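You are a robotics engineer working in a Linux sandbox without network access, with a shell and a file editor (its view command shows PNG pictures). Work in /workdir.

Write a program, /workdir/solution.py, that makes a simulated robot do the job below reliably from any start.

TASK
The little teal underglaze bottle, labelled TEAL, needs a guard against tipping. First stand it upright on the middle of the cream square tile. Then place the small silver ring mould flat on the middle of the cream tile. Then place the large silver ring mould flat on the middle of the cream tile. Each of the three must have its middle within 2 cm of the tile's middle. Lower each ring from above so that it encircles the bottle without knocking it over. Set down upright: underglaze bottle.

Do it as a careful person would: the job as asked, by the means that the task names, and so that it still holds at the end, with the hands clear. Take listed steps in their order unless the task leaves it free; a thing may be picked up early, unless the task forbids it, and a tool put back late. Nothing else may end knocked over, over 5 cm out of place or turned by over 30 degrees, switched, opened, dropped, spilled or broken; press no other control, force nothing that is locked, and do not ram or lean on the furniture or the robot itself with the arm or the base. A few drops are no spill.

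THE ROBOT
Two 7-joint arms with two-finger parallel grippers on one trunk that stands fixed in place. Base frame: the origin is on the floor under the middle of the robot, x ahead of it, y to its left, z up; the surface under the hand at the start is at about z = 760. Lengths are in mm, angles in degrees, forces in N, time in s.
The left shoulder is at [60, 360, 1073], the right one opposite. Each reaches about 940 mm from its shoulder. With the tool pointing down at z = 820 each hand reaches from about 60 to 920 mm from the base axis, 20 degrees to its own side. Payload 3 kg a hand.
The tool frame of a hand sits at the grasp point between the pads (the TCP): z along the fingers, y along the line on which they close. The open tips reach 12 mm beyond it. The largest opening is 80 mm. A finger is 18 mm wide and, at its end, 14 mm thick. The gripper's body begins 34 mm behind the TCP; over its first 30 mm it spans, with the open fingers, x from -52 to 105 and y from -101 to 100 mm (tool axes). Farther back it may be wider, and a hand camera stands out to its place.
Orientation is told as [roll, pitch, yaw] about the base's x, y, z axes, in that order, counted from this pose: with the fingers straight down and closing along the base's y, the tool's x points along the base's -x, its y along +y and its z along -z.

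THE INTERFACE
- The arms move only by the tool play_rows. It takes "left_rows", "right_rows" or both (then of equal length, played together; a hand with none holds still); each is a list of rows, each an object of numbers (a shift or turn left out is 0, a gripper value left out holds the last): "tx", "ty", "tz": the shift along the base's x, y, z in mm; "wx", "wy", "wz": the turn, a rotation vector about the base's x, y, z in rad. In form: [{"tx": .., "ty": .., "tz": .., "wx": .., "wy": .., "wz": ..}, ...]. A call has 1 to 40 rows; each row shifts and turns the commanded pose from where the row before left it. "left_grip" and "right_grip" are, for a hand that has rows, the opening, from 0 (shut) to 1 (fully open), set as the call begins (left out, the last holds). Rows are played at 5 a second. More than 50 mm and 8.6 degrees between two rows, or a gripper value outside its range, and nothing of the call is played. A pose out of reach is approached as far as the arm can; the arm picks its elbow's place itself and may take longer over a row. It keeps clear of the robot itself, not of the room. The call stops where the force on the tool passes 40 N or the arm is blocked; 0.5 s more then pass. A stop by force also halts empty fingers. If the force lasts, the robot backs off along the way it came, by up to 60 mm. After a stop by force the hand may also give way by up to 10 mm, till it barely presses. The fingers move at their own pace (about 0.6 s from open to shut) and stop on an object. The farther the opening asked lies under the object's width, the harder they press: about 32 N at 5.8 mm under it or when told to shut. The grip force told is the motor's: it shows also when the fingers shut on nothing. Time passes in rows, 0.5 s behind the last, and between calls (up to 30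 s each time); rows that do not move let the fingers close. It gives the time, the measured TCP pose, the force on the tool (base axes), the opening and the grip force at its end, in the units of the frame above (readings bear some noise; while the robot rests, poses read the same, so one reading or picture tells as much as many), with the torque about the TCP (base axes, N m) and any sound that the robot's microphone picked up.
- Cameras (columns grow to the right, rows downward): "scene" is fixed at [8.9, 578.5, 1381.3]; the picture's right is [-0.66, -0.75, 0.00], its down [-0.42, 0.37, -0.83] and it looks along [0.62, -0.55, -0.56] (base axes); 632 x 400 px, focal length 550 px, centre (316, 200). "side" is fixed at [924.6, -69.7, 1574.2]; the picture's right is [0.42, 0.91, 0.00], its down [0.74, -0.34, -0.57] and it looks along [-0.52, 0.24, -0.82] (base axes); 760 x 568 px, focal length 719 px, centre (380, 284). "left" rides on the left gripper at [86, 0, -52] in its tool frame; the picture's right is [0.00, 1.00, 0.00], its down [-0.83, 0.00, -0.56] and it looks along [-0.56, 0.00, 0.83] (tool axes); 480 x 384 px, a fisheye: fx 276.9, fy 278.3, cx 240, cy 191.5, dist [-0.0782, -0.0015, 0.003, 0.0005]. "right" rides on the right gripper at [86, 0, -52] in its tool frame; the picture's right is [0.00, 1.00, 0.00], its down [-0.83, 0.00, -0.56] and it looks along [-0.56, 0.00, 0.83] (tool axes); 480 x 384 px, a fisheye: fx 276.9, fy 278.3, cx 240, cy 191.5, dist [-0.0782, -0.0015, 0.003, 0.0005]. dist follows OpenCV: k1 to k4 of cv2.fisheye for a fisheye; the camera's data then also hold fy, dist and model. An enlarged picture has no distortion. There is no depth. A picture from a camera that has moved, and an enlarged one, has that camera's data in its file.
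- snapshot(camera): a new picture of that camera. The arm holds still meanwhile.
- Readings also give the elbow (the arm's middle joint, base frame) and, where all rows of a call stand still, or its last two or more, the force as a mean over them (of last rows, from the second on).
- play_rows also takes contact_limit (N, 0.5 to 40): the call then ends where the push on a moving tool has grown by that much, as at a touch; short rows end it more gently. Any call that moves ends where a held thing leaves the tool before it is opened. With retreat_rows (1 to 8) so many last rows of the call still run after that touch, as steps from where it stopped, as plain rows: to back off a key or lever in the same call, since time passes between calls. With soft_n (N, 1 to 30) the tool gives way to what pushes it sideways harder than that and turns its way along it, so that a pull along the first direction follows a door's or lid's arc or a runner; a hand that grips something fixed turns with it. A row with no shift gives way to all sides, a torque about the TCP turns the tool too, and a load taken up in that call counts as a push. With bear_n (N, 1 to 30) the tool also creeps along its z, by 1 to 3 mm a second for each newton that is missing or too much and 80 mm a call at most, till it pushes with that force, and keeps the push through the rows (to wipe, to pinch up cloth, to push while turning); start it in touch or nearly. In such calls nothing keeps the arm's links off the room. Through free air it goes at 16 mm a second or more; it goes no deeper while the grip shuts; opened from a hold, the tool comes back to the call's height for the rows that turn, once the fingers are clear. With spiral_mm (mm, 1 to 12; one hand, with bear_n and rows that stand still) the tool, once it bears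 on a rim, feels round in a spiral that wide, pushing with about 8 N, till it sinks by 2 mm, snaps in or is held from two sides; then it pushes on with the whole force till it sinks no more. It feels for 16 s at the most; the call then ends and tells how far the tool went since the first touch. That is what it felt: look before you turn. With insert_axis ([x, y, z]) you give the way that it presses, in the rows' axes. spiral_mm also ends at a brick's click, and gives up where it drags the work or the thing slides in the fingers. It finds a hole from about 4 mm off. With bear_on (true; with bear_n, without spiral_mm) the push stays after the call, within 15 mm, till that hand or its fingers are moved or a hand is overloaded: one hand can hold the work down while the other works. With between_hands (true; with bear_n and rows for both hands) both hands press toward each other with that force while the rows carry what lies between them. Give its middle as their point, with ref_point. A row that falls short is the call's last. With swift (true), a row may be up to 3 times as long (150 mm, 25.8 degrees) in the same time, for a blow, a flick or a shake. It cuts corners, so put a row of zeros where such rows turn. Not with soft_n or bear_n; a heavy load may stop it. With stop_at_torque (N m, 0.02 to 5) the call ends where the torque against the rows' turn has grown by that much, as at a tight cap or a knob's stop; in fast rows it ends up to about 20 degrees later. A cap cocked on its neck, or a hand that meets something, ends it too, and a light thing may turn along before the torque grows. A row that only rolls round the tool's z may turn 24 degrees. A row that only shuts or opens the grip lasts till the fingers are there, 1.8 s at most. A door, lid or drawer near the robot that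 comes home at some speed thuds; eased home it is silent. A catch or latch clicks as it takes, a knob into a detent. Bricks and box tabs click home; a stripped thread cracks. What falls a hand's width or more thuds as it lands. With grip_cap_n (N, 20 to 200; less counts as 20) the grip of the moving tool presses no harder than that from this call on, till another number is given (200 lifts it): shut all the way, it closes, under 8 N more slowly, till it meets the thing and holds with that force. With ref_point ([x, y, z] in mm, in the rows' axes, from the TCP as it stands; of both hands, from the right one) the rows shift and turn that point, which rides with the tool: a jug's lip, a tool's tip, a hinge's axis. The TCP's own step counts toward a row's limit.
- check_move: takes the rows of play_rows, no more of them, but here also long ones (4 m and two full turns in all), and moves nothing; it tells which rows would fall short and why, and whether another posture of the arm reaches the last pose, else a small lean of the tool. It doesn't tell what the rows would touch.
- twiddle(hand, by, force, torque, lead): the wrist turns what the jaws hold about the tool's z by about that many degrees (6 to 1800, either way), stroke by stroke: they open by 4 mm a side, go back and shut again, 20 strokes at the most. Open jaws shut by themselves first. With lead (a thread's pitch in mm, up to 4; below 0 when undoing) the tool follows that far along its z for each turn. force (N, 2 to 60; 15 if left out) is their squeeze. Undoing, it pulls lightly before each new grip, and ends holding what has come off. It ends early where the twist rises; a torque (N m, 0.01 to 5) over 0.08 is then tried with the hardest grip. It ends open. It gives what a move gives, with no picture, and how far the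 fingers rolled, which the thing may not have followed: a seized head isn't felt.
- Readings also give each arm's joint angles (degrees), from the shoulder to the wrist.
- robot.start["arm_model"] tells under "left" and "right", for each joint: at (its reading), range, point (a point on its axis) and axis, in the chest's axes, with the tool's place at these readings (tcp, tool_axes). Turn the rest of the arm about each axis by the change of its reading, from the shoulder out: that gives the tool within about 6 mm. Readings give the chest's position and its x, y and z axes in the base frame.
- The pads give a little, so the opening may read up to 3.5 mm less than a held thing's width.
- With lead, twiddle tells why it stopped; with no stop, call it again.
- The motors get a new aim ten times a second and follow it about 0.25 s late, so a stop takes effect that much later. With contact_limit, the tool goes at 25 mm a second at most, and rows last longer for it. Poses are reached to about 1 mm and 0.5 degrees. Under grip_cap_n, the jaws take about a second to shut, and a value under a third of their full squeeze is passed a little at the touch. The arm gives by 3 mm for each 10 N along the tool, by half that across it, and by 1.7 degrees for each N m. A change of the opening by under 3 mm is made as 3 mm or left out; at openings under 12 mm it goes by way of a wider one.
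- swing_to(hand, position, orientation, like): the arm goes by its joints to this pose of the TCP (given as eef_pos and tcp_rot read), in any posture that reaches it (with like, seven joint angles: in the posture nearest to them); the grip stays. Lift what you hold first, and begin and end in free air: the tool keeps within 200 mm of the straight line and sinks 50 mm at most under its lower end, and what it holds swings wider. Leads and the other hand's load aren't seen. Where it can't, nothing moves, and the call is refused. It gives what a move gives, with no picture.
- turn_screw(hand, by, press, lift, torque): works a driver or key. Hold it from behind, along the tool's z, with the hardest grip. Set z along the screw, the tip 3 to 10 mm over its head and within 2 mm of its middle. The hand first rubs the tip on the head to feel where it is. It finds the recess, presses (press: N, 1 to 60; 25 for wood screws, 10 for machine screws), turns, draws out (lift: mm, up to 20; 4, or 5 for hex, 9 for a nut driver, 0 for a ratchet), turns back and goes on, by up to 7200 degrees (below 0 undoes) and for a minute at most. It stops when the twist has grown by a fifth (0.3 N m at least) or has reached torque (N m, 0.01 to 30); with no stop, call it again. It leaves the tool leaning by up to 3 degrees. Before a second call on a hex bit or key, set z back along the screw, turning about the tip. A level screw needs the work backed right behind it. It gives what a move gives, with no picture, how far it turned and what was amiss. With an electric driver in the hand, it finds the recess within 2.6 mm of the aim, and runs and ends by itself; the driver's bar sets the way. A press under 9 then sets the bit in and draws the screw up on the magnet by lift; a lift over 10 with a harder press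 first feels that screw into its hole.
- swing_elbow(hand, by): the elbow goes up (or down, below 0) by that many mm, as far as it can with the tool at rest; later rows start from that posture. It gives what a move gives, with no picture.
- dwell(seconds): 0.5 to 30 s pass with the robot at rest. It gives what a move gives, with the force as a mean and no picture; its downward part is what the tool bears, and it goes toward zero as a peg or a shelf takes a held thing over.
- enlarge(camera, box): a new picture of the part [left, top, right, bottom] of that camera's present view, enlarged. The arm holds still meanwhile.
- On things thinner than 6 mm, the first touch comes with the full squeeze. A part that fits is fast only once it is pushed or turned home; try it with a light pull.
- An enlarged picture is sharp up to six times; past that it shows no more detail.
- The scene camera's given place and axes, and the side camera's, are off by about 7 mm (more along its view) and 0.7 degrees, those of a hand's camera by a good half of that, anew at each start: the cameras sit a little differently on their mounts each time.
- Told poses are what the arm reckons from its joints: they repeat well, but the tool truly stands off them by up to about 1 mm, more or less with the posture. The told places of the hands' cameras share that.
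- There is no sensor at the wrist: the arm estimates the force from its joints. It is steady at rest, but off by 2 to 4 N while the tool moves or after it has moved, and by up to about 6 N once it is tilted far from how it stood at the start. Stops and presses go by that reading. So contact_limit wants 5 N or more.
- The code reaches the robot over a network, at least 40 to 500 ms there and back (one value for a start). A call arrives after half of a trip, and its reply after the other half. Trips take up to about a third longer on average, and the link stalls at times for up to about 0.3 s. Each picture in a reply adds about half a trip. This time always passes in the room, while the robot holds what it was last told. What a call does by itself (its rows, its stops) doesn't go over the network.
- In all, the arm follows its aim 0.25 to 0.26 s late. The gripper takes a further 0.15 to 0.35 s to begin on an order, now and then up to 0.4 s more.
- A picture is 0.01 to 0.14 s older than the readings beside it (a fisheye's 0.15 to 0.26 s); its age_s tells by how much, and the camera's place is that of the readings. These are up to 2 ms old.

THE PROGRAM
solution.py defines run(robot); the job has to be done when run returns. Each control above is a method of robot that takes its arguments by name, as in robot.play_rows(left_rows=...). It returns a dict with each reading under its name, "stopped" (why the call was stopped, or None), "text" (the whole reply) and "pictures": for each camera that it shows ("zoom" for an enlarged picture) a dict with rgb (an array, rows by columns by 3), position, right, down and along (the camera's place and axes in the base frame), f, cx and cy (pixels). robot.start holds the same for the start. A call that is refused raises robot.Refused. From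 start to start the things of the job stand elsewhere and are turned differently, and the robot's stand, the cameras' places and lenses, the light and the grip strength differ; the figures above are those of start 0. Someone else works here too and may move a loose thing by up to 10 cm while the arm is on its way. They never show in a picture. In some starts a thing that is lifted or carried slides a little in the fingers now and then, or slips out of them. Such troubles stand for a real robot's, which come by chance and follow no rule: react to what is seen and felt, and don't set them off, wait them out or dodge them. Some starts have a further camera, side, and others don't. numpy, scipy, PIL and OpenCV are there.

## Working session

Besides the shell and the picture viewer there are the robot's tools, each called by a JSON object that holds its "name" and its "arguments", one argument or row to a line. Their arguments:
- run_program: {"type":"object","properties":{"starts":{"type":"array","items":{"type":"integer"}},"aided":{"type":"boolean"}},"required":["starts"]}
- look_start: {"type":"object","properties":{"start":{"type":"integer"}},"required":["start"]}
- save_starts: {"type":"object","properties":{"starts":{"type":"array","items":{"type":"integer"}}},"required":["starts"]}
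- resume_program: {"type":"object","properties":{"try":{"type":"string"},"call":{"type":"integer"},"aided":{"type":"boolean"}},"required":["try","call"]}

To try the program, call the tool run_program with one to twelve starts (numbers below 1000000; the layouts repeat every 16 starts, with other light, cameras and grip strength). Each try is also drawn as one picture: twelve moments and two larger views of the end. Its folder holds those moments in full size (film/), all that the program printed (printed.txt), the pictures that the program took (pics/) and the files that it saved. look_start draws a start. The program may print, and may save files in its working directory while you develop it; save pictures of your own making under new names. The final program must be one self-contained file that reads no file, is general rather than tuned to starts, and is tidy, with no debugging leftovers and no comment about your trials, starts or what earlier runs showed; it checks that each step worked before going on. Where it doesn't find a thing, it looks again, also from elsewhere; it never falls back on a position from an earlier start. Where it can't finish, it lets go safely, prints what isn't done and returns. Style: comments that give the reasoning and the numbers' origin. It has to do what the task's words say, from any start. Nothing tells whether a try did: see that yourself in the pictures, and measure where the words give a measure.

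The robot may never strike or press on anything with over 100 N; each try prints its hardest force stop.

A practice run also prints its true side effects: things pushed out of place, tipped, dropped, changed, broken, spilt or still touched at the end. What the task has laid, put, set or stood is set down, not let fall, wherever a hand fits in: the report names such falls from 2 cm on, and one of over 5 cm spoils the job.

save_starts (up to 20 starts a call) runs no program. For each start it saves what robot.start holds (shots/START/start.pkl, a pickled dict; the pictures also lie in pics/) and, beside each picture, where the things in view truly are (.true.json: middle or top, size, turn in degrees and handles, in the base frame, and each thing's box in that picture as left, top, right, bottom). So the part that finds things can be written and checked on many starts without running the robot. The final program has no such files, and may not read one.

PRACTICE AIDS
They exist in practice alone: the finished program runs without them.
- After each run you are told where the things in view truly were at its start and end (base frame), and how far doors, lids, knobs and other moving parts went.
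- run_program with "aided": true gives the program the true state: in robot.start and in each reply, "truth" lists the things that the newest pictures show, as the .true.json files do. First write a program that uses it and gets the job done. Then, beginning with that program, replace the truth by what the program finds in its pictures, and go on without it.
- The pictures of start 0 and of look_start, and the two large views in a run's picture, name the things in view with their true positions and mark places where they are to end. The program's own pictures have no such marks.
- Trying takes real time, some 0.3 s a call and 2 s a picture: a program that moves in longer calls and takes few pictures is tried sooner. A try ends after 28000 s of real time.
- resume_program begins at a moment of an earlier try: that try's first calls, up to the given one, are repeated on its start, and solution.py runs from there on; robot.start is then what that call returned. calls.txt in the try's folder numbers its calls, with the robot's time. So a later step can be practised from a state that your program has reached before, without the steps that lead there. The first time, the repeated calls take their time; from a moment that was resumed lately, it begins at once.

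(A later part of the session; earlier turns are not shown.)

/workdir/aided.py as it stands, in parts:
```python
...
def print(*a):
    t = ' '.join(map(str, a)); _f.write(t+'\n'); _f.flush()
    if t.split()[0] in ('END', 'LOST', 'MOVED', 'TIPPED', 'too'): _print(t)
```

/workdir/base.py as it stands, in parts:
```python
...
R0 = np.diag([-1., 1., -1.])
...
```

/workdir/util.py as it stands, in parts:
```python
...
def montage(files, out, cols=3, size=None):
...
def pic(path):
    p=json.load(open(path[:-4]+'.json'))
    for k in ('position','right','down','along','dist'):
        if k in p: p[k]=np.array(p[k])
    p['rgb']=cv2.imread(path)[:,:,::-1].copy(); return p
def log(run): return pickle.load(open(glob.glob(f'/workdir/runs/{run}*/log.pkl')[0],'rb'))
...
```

View /workdir/viz/a.png

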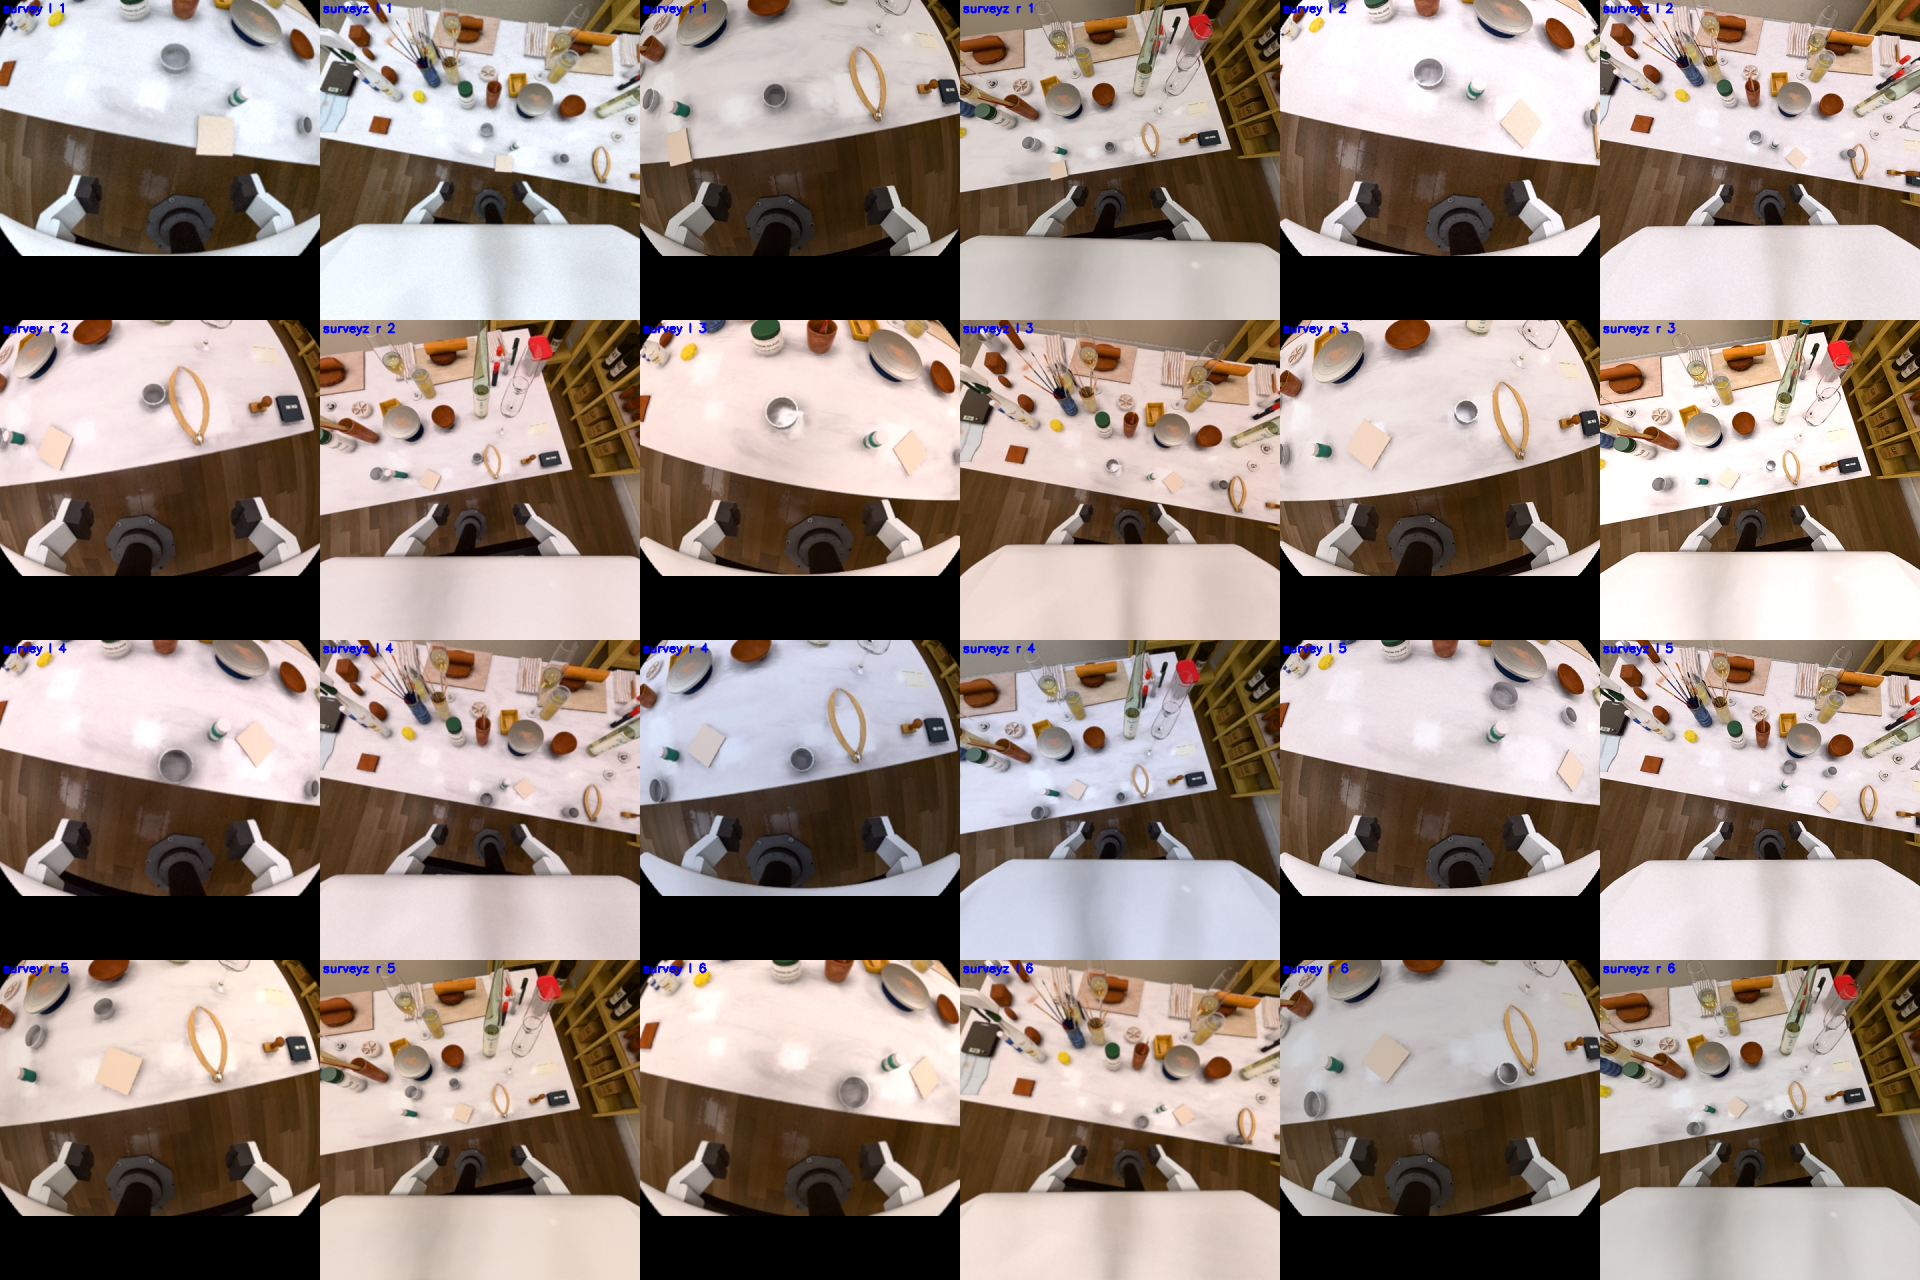

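```bash
cd /workdir; cat > padcal.py <<'E'
from util import *
from base import project, R0, Rot
def blobs(e):
    p=e['pic']; C=np.array([p['right'],p['down'],p['along']])
    v=p['rgb'].max(2).astype(np.float32)
    v=cv2.GaussianBlur(v,(0,0),1)
    out=[]
    for s in (-1,1):
        c=np.array([s*45,41.5,91.]); u=np.array([p['cx'],p['cy']])+p['f']*c[:2]/c[2]; r=int(p['f']*.2)
        x0,y0=max(0,int(u[0])-r),max(0,int(u[1])-r); w=v[y0:int(u[1])+r,x0:int(u[0])+r]
        lo,hi=np.percentile(w,[10,65]); m=(w<lo+.4*(hi-lo)).astype(np.uint8)
        m=cv2.morphologyEx(m,cv2.MORPH_CLOSE,np.ones((5,5)))
        m=cv2.morphologyEx(m,cv2.MORPH_OPEN,np.ones((5,5)))
        n,l,st,ce=cv2.connectedComponentsWithStats(m); i=1+np.argmax(st[1:,4])
        out.append([(ce[i][0]+x0-p['cx'])/p['f'],(ce[i][1]+y0-p['cy'])/p['f'],st[i,4]/p['f']**2,st[i,2]/p['f'],st[i,3]/p['f'],st[i,0]+x0,st[i,0]+x0+st[i,2]])
    return np.array(out)
np.set_printoptions(precision=3,suppress=True,linewidth=200)
for r in ['004']+[f'005_start{s}' for s in range(1,7)]:
    for e in log(r):
        if e['tag'].endswith('hover'):
            b=blobs(e); sep=np.linalg.norm(b[1,:2]-b[0,:2]); d=90/sep
            print(r[-1],e['hand'][0],e['tag'],np.array([b[:,0].mean()*d,b[:,1].mean()*d,d,np.degrees(np.arctan2(*(b[1,:2]-b[0,:2])[::-1]))]),(b[:,2]*d*d).round(),(b[:,3:5].ravel()*d).round(1),b[0,5],b[1,6],e['read'][e['hand']+'_gripper_width'])
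E
python3 padcal.py
```

```text
4 l b_hover [ 0.708 45.651 88.964  0.098] [357. 360.] [20.1 24.4 20.3 24.1] 6.0 473.0 80.0
4 r s_hover [ 3.188 42.203 83.57  -0.235] [347. 366.] [19.5 23.9 19.2 24.5] 44.0 461.0 80.0
4 l l_hover [ 0.742 45.705 89.079  0.078] [361. 360.] [19.9 24.4 20.5 24.1] 42.0 439.0 80.0
1 r b_hover [-1.228 42.927 86.872  1.283] [356. 366.] [19.3 24.1 20.4 24.6] 0.0 476.0 80.0
1 r s_hover [-1.313 43.068 87.003  1.237] [360. 367.] [20.7 24.  20.1 24.8] 38.0 442.0 79.7
1 l l_hover [ 3.97  38.672 93.002  0.127] [327. 347.] [18.1 23.7 19.9 23.7] 71.0 447.0 80.0
2 l b_hover [ 1.68  43.976 98.034 -0.266] [337. 345.] [18.6 24.2 19.4 24.2] 38.0 457.0 80.0
2 r s_hover [ 1.529 38.626 84.088 -0.299] [353. 362.] [20.1 23.8 21.4 24.1] 35.0 458.0 80.0
2 l l_hover [ 1.694 43.996 98.158 -0.334] [336. 347.] [18.5 24.1 19.5 24.1] 71.0 427.0 80.0
3 r b_hover [ 1.288 43.836 92.97  -0.262] [348. 359.] [19.5 24.2 20.2 24.7] 23.0 469.0 79.9
3 r s_hover [ 1.223 43.662 93.041 -0.622] [349. 368.] [19.4 24.4 19.7 28.3] 57.0 433.0 79.9
3 l l_hover [ 0.729 43.567 98.757 -0.08 ] [336. 340.] [18.7 24.  19.  24.3] 67.0 420.0 79.9
4 l b_hover [-1.26  40.277 86.881  0.165] [352. 350.] [18.6 24.2 20.  24. ] 0.0 471.0 80.0
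4 r s_hover [  0.683  46.452 102.495   5.518] [333. 601.] [18.3 23.8 29.6 35.7] 74.0 426.0 80.0
5 r b_hover [-0.211 41.863 88.055 -0.095] [354. 356.] [20.2 24.  20.  24.2] 0.0 474.0 80.2
5 r s_hover [-0.197 41.965 88.249 -0.192] [351. 352.] [19.9 23.8 19.9 24.3] 40.0 442.0 79.8
5 l l_hover [ 0.981 40.499 99.586 -0.261] [335. 340.] [18.5 23.8 18.8 24.2] 69.0 418.0 80.2
6 l b_hover [-4.363 43.004 91.444  0.006] [353. 344.] [18.5 24.2 18.5 29. ] 0.0 446.0 79.9Traceback (most recent call last):
  File "/workdir/padcal.py", line 21, in <module>
    b=blobs(e); sep=np.linalg.norm(b[1,:2]-b[0,:2]); d=90/sep
  File "/workdir/padcal.py", line 11, in blobs
    lo,hi=np.percentile(w,[10,65]); m=(w<lo+.4*(hi-lo)).astype(np.uint8)
          ~~~~~~~~~~~~~^^^^^^^^^^^
    return _quantile_unchecked(
        a, q, axis, out, overwrite_input, method, keepdims, weights)
    return _ureduce(a,
                    func=_quantile_ureduce_func,
    ...<5 lines>...
                    overwrite_input=overwrite_input,
                    method=method)
    r = func(a, **kwargs)
    result = _quantile(arr,
                       quantiles=q,
    ...<2 lines>...
                       out=out,
                       weights=wgt)
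    slices_having_nans = np.isnan(arr[-1, ...])
                                  ~~~^^^^^^^^^
IndexError: index -1 is out of bounds for axis 0 with size 0
```

```bash
cd /workdir; python3 -c "
from util import *
ims=[]
for r,t in (('005_start2','b_farz'),('005_start3','s_nearz'),('005_start1','s_far')):
  e=[e for e in log(r) if e['tag']==t][0]
  ims.append(e['pic']['rgb'][:,:,::-1])
ims[0]=cv2.resize(ims[0][130:330,140:340],(480,480),interpolation=cv2.INTER_CUBIC)
ims[2]=cv2.resize(cv2.imread('runs/002_start0/pics/014_left.png')[0:120,250:370],(480,480),interpolation=cv2.INTER_CUBIC)[::-1,::-1]
montage(ims,'viz/a.png',3)
"
```

```text
(no output)
```

View /workdir/viz/a.png

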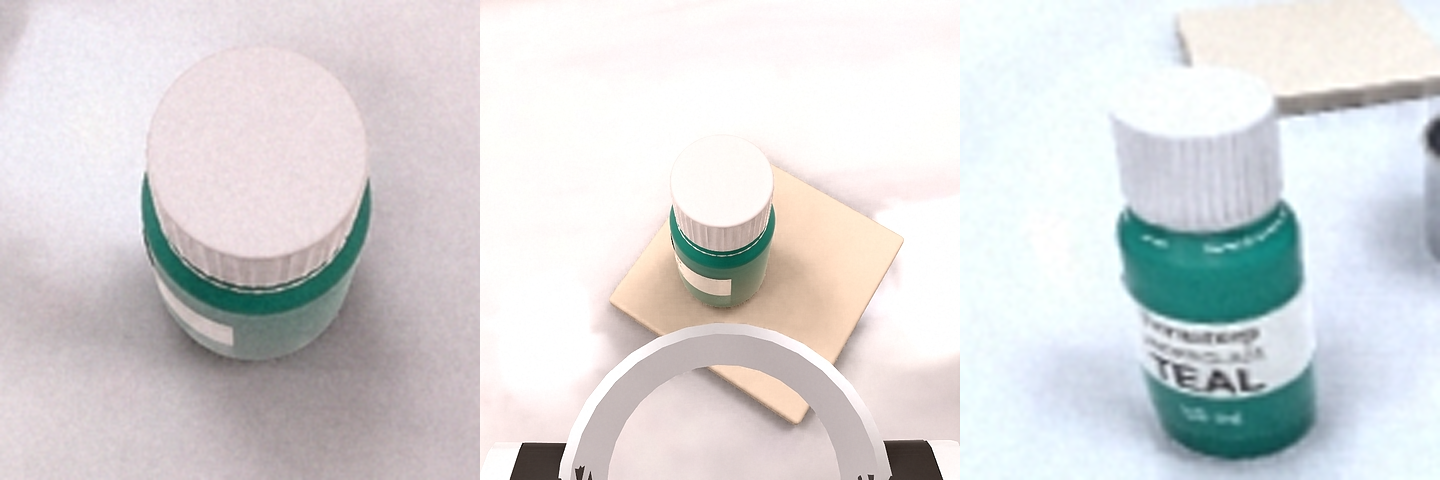

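```bash
mkdir -p /workdir/src; cd /workdir; cat > src/00_head.py <<'E'
"""Stand the teal bottle on the cream tile, then lower both ring moulds round it.

The bottle is 79 mm tall, but the palm lies only 46 mm behind the finger tips: a
hand that points down would meet the cap before a ring is down. So the hand
leans by 55 degrees with its camera uppermost. The palm then passes beside the
cap, and the camera looks straight down on whatever lies between the fingers.

The program works in rounds: look, do the first step that is still open, look
again. A thing that was moved, slid or slipped out is just another open step.

Lengths are in mm and angles in degrees, in the base frame unless said otherwise.
"""

from dataclasses import dataclass
from functools import cached_property

import cv2
import numpy as np
from scipy import ndimage
from scipy.spatial.transform import Rotation

# ------------------------------------------------------------------ the things

BOTTLE, SMALL, LARGE, TILE = "teal bottle", "small ring", "large ring", "tile"
TABLE_Z = 760.0
UP = np.array([0.0, 0.0, 1.0])

# Measured sizes. The tile's "radius" is half its side.
RADIUS = {BOTTLE: 17.5, SMALL: 25.0, LARGE: 35.0, TILE: 45.0}
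HEIGHT = {BOTTLE: 79.0, SMALL: 32.0, LARGE: 32.0, TILE: 9.0}
RING_WALL = 2.0
CAP_RADIUS, CAP_FOOT = 15.0, 59.0
BAND = (38.0, 54.0)  # heights of the plain teal band between label and shoulder
TILE_Z = TABLE_Z + HEIGHT[TILE]

E
cat > src/10_vision.py <<'E'

def unit(v):
    return v / np.linalg.norm(v, axis=-1, keepdims=True)


def flat(angle):
    """The level unit vector, or vectors, at this bearing."""
    a = np.radians(angle)
    return np.stack([np.cos(a), np.sin(a), 0 * a], -1)


def bearing(v):
    return float(np.degrees(np.arctan2(v[1], v[0])))


def apart(a, b):
    """Level distance between two points."""
    return float(np.hypot(a[0] - b[0], a[1] - b[1]))


@dataclass
class Thing:
    """A thing's pose: the middle of its foot, and its axes (the third points to its top)."""

    kind: str
    foot: np.ndarray
    axes: np.ndarray
    score: float = 0.0

    def at(self, height):
        return self.foot + height * self.axes[:, 2]

    @property
    def middle(self):
        return self.at(HEIGHT[self.kind] / 2)

    @property
    def tilt(self):
        return float(np.degrees(np.arccos(np.clip(self.axes[2, 2], -1, 1))))

    def moved(self, shift, turn):
        """The same thing shifted, and turned about its middle by a rotation matrix."""
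        return Thing(self.kind, self.middle + shift + turn @ (self.foot - self.middle),
                     turn @ self.axes, self.score)


def standing(kind, place, z, yaw=0.0):
    return Thing(kind, np.array([place[0], place[1], z], float),
                 np.column_stack([flat(yaw), flat(yaw + 90), UP]))


# -------------------------------------------------------------------- pictures

def ramp(x, low, high):
    return np.clip((x - low) / (high - low), 0, 1)


def sample(image, pixels):
    """The image at these pixels (an array of rows of column, row pairs); 0 outside it."""
    return cv2.remap(image, np.ascontiguousarray(pixels, np.float32), None, cv2.INTER_LINEAR)


def edge_field(rgb, blur=1.1):
    """Edges as (cos, sin) of twice their direction, about 1 long on an edge's crest.

    Polished metal is now brighter, now darker than what lies beside it, so only
    an edge's direction counts. Grain has no one direction and averages out.
    """
    smooth = cv2.GaussianBlur(np.log(rgb + 0.15), (0, 0), blur)
    gx, gy = (cv2.Sobel(smooth, cv2.CV_32F, *d, scale=1 / 8) for d in ((1, 0), (0, 1)))
    xx, yy, xy = (gx * gx).mean(2), (gy * gy).mean(2), (gx * gy).mean(2)
    size = np.sqrt(xx + yy) + 1e-6
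    floor = 0.002 + 1.5 * min(np.median(size), 0.005)
    weight = 1 / (size * (cv2.dilate(size, np.ones((3, 3))) + floor))
    return np.dstack([(xx - yy) * weight, 2 * xy * weight]).astype(np.float32)


class View:
    """A picture with its camera. `mount` is a hand camera's measured shift and roll."""

    def __init__(self, picture, mount=None):
        self.picture = picture
        self.axes = np.array([picture[k] for k in ("right", "down", "along")], float)
        self.position = np.array(picture["position"], float)
        if mount is not None:
            shift, roll = mount
            self.position = self.position + shift @ self.axes
            self.axes = roll @ self.axes
        self.focal = np.array([picture["f"], picture.get("fy", picture["f"])])
        self.centre = np.array([picture["cx"], picture["cy"]])
        self.size = np.array(picture["rgb"].shape[1::-1])

    def project(self, points):
        c = (points - self.position) @ self.axes.T
        if self.picture.get("model") == "fisheye":
            r = np.hypot(c[..., 0], c[..., 1]) + 1e-9
            t = np.arctan2(r, c[..., 2])
            scale = t * np.polyval([*self.picture["dist"][::-1], 1], t * t) / r
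        else:
            scale = 1 / np.maximum(c[..., 2], 1.0)
        return self.centre + self.focal * c[..., :2] * scale[..., None]

    def shows(self, points):
        pixels = self.project(points)
        inside = np.all((pixels > 2) & (pixels < self.size - 3), -1)
        if self.picture.get("model") == "fisheye":  # its corners are black
            inside &= np.linalg.norm(pixels - self.centre, axis=-1) < 0.55 * self.size[0]
        return inside

    @cached_property
    def rgb(self):
        """Colours over the white bench's, which takes out exposure and colour cast."""
        rgb = self.picture["rgb"].astype(np.float32)
        level = rgb.min(2)
        low, high = np.percentile(level, [70, 92])
        return rgb / np.maximum(np.median(rgb[(level >= low) & (level <= high)], 0), 30)

    @cached_property
    def edges(self):
        return edge_field(self.rgb)

    @cached_property
    def tints(self):
        """For each kind of thing, how well each pixel has its colour, from 0 to 1."""
        r, g, b = cv2.split(cv2.GaussianBlur(self.rgb, (0, 0), 0.8) + 0.02)
        light = (r + g + b) / 3
        # Teal has little red, and blue close to green: that leaves out green and navy.
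        teal = (ramp(1 - r / g, 0.15, 0.35) * ramp(b / g, 0.62, 0.72)
                * ramp(b / g, 1.2, 1.08) * ramp(g, 0.1, 0.2))
        # Cream has 5 to 25 % less blue than the bench; wood lacks far more.
        warm = ((r + g) / 2 - b) / light
        cream = ramp(warm, 0.025, 0.06) * ramp(warm, 0.42, 0.32) * ramp(light, 0.45, 0.6)
        # Steel is grey, and darker than the bench.
        colour = (np.maximum(np.maximum(r, g), b) - np.minimum(np.minimum(r, g), b)) / light
        steel = ramp(light, 0.95, 0.8) * ramp(colour, 0.45, 0.25)
        return {BOTTLE: teal, TILE: cream, SMALL: steel, LARGE: steel}


def level_grid(low, high, z, step):
    """Points of a level plane from corner low to corner high, indexed [x, y]."""
    x, y = np.meshgrid(np.arange(low[0], high[0], step), np.arange(low[1], high[1], step),
                       indexing="ij")
    return np.dstack([x, y, np.full_like(x, z, dtype=float)])


# ---------------------------------------------------------- fitting the things

def circle(radius, height, count=48):
    """Points of a circle round a thing's axis, and the tangents there."""
    angles = np.arange(count) * 360 / count
    return radius * flat(angles) + height * UP, flat(angles + 90)


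def sides(radius, heights, eye):
    """The two lines along which a cylinder's side ends, seen from the eye."""
    distance = np.hypot(eye[0], eye[1])
    if distance < 1.3 * radius:
        return np.empty((0, 3)), np.empty((0, 3))
    half = np.degrees(np.arccos(radius / distance))
    points = np.array([radius * flat(bearing(eye) + s * half) + h * UP
                       for s in (-1, 1) for h in heights])
    return points, np.tile(UP, (len(points), 1))


def passes(points, eye, radius, height):
    """Whether the line of sight to each point runs through this disc round the axis."""
    part = (height - points[:, 2]) / (eye[2] - points[:, 2] + 1e-9)
    crossing = points + part[:, None] * (eye - points)
    return (part > 0) & (part < 1) & (np.hypot(crossing[:, 0], crossing[:, 1]) < radius)


def facing(points, eye):
    return np.sum(points[:, :2] * (eye - points)[:, :2], 1) > 0


def kept(edge, keep):
    return edge[0][keep], edge[1][keep]


def ring_looks(kind, eye):
    radius, height = RADIUS[kind], HEIGHT[kind]
    bore = radius - RING_WALL
    near, far = (height, 0.0) if eye[2] > height / 2 else (0.0, height)
    far_in, far_out = circle(bore, far), circle(radius, far)
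    edges = [circle(radius, near), circle(bore, near),
             kept(far_in, passes(far_in[0], eye, bore, near)),
             kept(far_out, facing(far_out[0], eye)),
             sides(radius, np.linspace(4, height - 4, 4), eye)]
    inner, outer = circle(bore, height / 2)[0], circle(radius, height / 2)[0]
    wall = np.vstack([inner[passes(inner, eye, bore, near)], outer[facing(outer, eye)]])
    return edges, wall, np.empty((0, 3))


def bottle_looks(kind, eye):
    radius, height = RADIUS[kind], HEIGHT[kind]

    def in_sight(points):
        return ~passes(points, eye, CAP_RADIUS + 0.5, height)

    cap_foot, foot = circle(CAP_RADIUS, CAP_FOOT), circle(radius - 0.5, 1.0)
    shoulder = circle(radius, BAND[1])
    body = sides(radius, np.linspace(4, BAND[1], 10), eye)
    edges = [circle(CAP_RADIUS, height), kept(cap_foot, facing(cap_foot[0], eye)),
             kept(foot, facing(foot[0], eye)), kept(body, in_sight(body[0])),
             kept(shoulder, ~facing(shoulder[0], eye) & in_sight(shoulder[0])
                  & ~passes(shoulder[0], eye, CAP_RADIUS, CAP_FOOT + 8)),
             sides(CAP_RADIUS, np.linspace(CAP_FOOT + 3, height - 2, 4), eye)]
    band = np.vstack([circle(radius - 0.5, h, 24)[0] for h in np.linspace(*BAND, 3)])
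    cap = circle(CAP_RADIUS, CAP_FOOT + 3, 24)[0]
    beside = sides(radius + 3, np.linspace(4, BAND[1], 6), eye)[0]
    return edges, band[facing(band, eye)], np.vstack([cap[facing(cap, eye)], beside])


def tile_looks(kind, eye):
    half, top = RADIUS[kind], HEIGHT[kind] * UP
    out = np.repeat(flat(np.arange(4) * 90.0), 16, 0)
    along = np.cross(UP, out)
    rim = half * out + np.tile(np.linspace(-half + 4, half - 4, 16), 4)[:, None] * along + top
    return [(rim, along)], rim - 5 * out, rim + 8 * out


# Each gives, in the thing's own frame and as seen from the eye: its edges, points
# that have its colour, and points that must not have it.
LOOKS = {BOTTLE: bottle_looks, SMALL: ring_looks, LARGE: ring_looks, TILE: tile_looks}


class Outline:
    """How a thing should look in a view, and how well nearby poses match the view."""

    def __init__(self, view, thing, bottle=None):
        self.view, self.thing = view, thing
        eye = (view.position - thing.foot) @ thing.axes
        edges, inside, outside = LOOKS[thing.kind](thing.kind, eye)
        points, tangents = (np.vstack(part) @ thing.axes.T for part in zip(*edges))
        points = points + thing.foot
        seen = view.shows(points)
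        if bottle is not None:  # a standing bottle hides what lies behind it
            for height in np.linspace(8, HEIGHT[BOTTLE], 8):
                seen &= ~passes(points - bottle.foot, view.position - bottle.foot,
                                RADIUS[BOTTLE], height)
        self.share = seen.mean()
        self.points = points[seen]
        along = unit(view.project(self.points + tangents[seen]) - view.project(self.points))
        self.direction = np.column_stack([along[:, 1] ** 2 - along[:, 0] ** 2,
                                          -2 * along[:, 0] * along[:, 1]])
        self.inside, self.outside = (p @ thing.axes.T + thing.foot for p in (inside, outside))

    def match(self, shifts, turns, edges):
        """For each shift and turn: the match of the edges and of the colour, 1 at best."""
        def under(image, points):
            middle = self.thing.middle
            moved = (points - middle) @ turns.transpose(0, 2, 1) + (middle + shifts)[:, None]
            return sample(image, self.view.project(moved))

        tint = self.view.tints[self.thing.kind]
        colour = np.zeros(len(shifts))
        for points, sign in ((self.inside, 1), (self.outside, -1)):
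            if len(points):
                colour += sign * under(tint, points).mean(1)
        return (under(edges, self.points) * self.direction).sum(2).mean(1), colour


def fit(view, thing, shift, turn=(0, 0, 0), bottle=None):
    """The pose near `thing` that matches the view best, with its score and colour match.

    `shift` and `turn` tell how far off the pose may be along and about each base axis.
    Random tries close in on the best: first on blurred edges, which draw from afar.
    """
    random = np.random.default_rng(0)
    colour_weight = {BOTTLE: 0.5, TILE: 0.3}.get(thing.kind, 0.0)
    spread = np.array([*shift, *turn], float)
    for blur, share in ((2.5, 1.0), (0.0, 0.3)):
        outline = Outline(view, thing, bottle)
        if outline.share < 0.4:
            return Thing(thing.kind, thing.foot, thing.axes, 0.0), 0.0
        edges = 2 * cv2.GaussianBlur(view.edges, (0, 0), blur) if blur else view.edges
        best, root = np.zeros(6), np.diag(spread * share)
        for _ in range(9):
            tries = np.vstack([best, best + random.normal(size=(200, 6)) @ root])
            turns = Rotation.from_rotvec(tries[:, 3:], degrees=True).as_matrix()
            edge, colour = outline.match(tries[:, :3], turns, edges)
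            order = np.argsort(-(edge + colour_weight * colour))[:24]
            steps = tries[order] - best
            root = np.linalg.qr(np.vstack([0.55 * root, 0.17 * steps]), mode="r")
            best = tries[order[0]]
        first = order[0]
        thing = thing.moved(best[:3], turns[first])
    thing.score = float(edge[first])
    return thing, float(colour[first])


def peaks(score, count, least):
    """Grid indices of the highest local maxima."""
    top = np.argwhere((score == ndimage.maximum_filter(score, 13)) & (score > least))
    return [tuple(i) for i in sorted(top, key=lambda i: -score[tuple(i)])[:count]]


def guesses(view, kind, low, high, step=1.5):
    """Rough poses of a thing that may stand between these corners.

    The view is laid onto the level of the thing's top, where a rim is a true circle
    and the tile a true square.
    """
    radius = RADIUS[kind]
    level = np.mean(BAND) if kind == BOTTLE else HEIGHT[kind]
    margin = 1.5 * radius + 10
    grid = level_grid(np.subtract(low, margin), np.add(high, margin), TABLE_Z + level, step)
    pixels = view.project(grid)
    tint = sample(view.tints[kind], pixels)
    within = np.all((grid[..., :2] > low) & (grid[..., :2] < high), -1)
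    x, y = np.mgrid[-48:49, -48:49] * step
    if kind == BOTTLE:
        score = cv2.GaussianBlur(tint, (0, 0), 12 / step)
        return [standing(kind, grid[i], TABLE_Z) for i in peaks(score * within, 3, 0.08)]
    if kind == TILE:
        yaws, scores = np.arange(0, 90, 10), []
        for yaw in yaws:
            c, s, _ = flat(yaw)
            far = np.maximum(abs(c * x + s * y), abs(c * y - s * x))
            inner, outer = abs(far - radius + 8) < 7, abs(far - radius - 8) < 7
            scores.append(cv2.filter2D(tint, -1, inner / inner.sum() - outer / outer.sum()))
        return [standing(kind, grid[i], TABLE_Z, yaws[np.argmax([s[i] for s in scores])])
                for i in peaks(np.max(scores, 0) * within, 3, 0.25)]
    edges = edge_field(sample(view.rgb, pixels), 0.8)
    rim = np.exp(-0.5 * ((np.hypot(x, y) - radius + RING_WALL) / 1.5) ** 2)
    twice = 2 * np.arctan2(x, y)
    score = sum(cv2.filter2D(edges[..., i], -1, rim * part / rim.sum())
                for i, part in enumerate((np.cos(twice), np.sin(twice))))
    return [standing(kind, grid[i], TABLE_Z) for i in peaks(score * within, 4, 0.12)]

E
cat > ev.py <<'E'
from util import *
import time
exec(open('src/00_head.py').read()+open('src/10_vision.py').read())
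KEY=dict(b=BOTTLE,s=SMALL,l=LARGE,t=TILE)
np.set_printoptions(precision=2,suppress=True,linewidth=200)
def true_thing(k,t):
    c=t['centre']; return standing(KEY[k],c,t['foot_top_z'][0],t['yaw'])
def draw(view,things):
    im=view.picture['rgb'][:,:,::-1].copy()
    for t in things:
        for u in view.project(Outline(view,t).points): cv2.circle(im,(int(u[0]*16+8),int(u[1]*16+8)),10,(0,0,255),-1,cv2.LINE_AA,4)
    return im
def pad_mount(e,PAD=(2.7,40.3,86.8)):
    p=e['pic']; v=cv2.GaussianBlur(p['rgb'].max(2).astype(np.float32),(0,0),1); b=[]
    for s in (-1,1):
        c=np.array([s*45,41.5,91.]); u=np.array([p['cx'],p['cy']])+p['f']*c[:2]/c[2]; r=int(p['f']*.22)
        x0,y0=max(0,int(u[0])-r),max(0,int(u[1])-r); w=v[y0:int(u[1])+r,x0:int(u[0])+r]
        if w.size==0: return
        lo,hi=np.percentile(w,[10,65]); m=(w<lo+.4*(hi-lo)).astype(np.uint8)
        m=cv2.morphologyEx(cv2.morphologyEx(m,cv2.MORPH_CLOSE,np.ones((5,5))),cv2.MORPH_OPEN,np.ones((5,5)))
        n,l,st,ce=cv2.connectedComponentsWithStats(m); i=1+np.argmax(st[1:,4])
        b.append([(ce[i][0]+x0-p['cx'])/p['f'],(ce[i][1]+y0-p['cy'])/p['f'],st[i,3]/p['f']])
        if st[i,0]+x0==0: return
    b=np.array(b); d=(e['read'][e['hand']+'_gripper_width']+2*PAD[0])/np.linalg.norm(b[1,:2]-b[0,:2])
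    if (abs(b[:,2]*d-23)>1.2).any(): return
    roll=Rotation.from_euler('z',np.arctan2(*(b[1,:2]-b[0,:2])[::-1])).as_matrix()
    return np.array([0,PAD[1],PAD[2]])-roll.T@(np.r_[b[:,:2].mean(0),1]*d),roll
def old_runs():
    for r in ['004']+[f'005_start{s}' for s in range(1,7)]:
        L=log(r); M={}
        for e in L:
            if e['tag'].endswith('hover') and e['hand'] not in M:
                m=pad_mount(e)
                if m: M[e['hand']]=m
        yield r,L,M
E
cat > t1.py <<'E'
from ev import *
import sys
for wall in (1.5,2.0,2.5):
  RING_WALL=wall; 
  import ev; ev.RING_WALL=wall
  sc=[]
  for r,L,M in old_runs():
    for e in L:
        if e['tag'] in('s_farz','l_farz','s_hover','l_hover','b_farz') and e['hand'] in M:
            k=e['tag'][0]; v=View(e['pic'],M[e['hand']]); T=true_thing(k,e['truth'][k]); t0=time.time()
            f,c=fit(v,T.moved(np.array([2,-2,0]),np.eye(3)),(3,3,3),(3,3,0))
            if wall==2: print(r[-1],e['hand'][0],e['tag'],(f.middle-T.middle).round(1),round(f.tilt,1),round(f.score,2),round(c,2),round(time.time()-t0,2))
            sc.append(f.score)
  print(wall,np.mean(sc))
E
python3 t1.py
```

```text
1.5 0.7054547304908025
4 l b_farz [-0.  -0.2  6.6] 6.4 0.61 0.98 0.07
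4 r s_farz [-2.8 -0.7  8.6] 1.9 0.82 0.96 0.07
4 r s_hover [-2.6 -1.9  7.4] 4.3 0.62 0.98 0.07
4 l l_farz [-2.1 -1.9  8.5] 0.9 0.79 0.98 0.07
4 l l_hover [-1.1 -1.6  5.5] 0.6 0.77 1.0 0.07
1 r b_farz [-1.   0.1  1.1] 3.8 0.62 1.0 0.07
1 r s_farz [-4.6  1.1  9.5] 1.7 0.81 1.0 0.07
1 r s_hover [-3.1  3.4 10.3] 6.9 0.61 0.96 0.07
1 l l_farz [-2.9  2.6  7.4] 1.2 0.78 0.97 0.07
1 l l_hover [-0.6  1.3  5.9] 0.1 0.77 0.98 0.07
2 l b_farz [ 0.5 -0.5  8.4] 7.4 0.6 0.98 0.07
2 r s_farz [-2.4  1.3  9.2] 1.5 0.81 0.97 0.07
2 r s_hover [-0.7  0.3  7.7] 0.3 0.8 0.91 0.07
2 l l_farz [-2.3 -2.1  8.9] 0.2 0.8 0.97 0.07
2 l l_hover [-0.8 -1.4  6.3] 0.3 0.73 1.0 0.07
3 r b_farz [-0.1 -2.5 -3.9] 1.1 0.66 0.91 0.07
3 r s_farz [-3.5 -0.4  9.7] 2.0 0.8 1.0 0.07
3 r s_hover [-2.9  0.9 10.1] 5.1 0.62 0.96 0.07
3 l l_farz [-3.2 -3.4  8.4] 0.1 0.81 0.94 0.08
3 l l_hover [-1.4 -2.5  6.2] 0.4 0.8 1.0 0.08
5 r b_farz [-2.  -0.8  8.6] 7.4 0.67 0.96 0.07
5 r s_farz [-1.6 -4.4  9.8] 1.5 0.8 1.0 0.07
5 r s_hover [-1.5 -2.5  8.2] 0.5 0.77 1.0 0.07
5 l l_farz [-4.1 -1.8  8.7] 0.2 0.75 0.96 0.07
5 l l_hover [-2.4 -1.2  6.2] 0.4 0.71 1.0 0.07
2.0 0.733308791032067
2.5 0.6394973937180138
```

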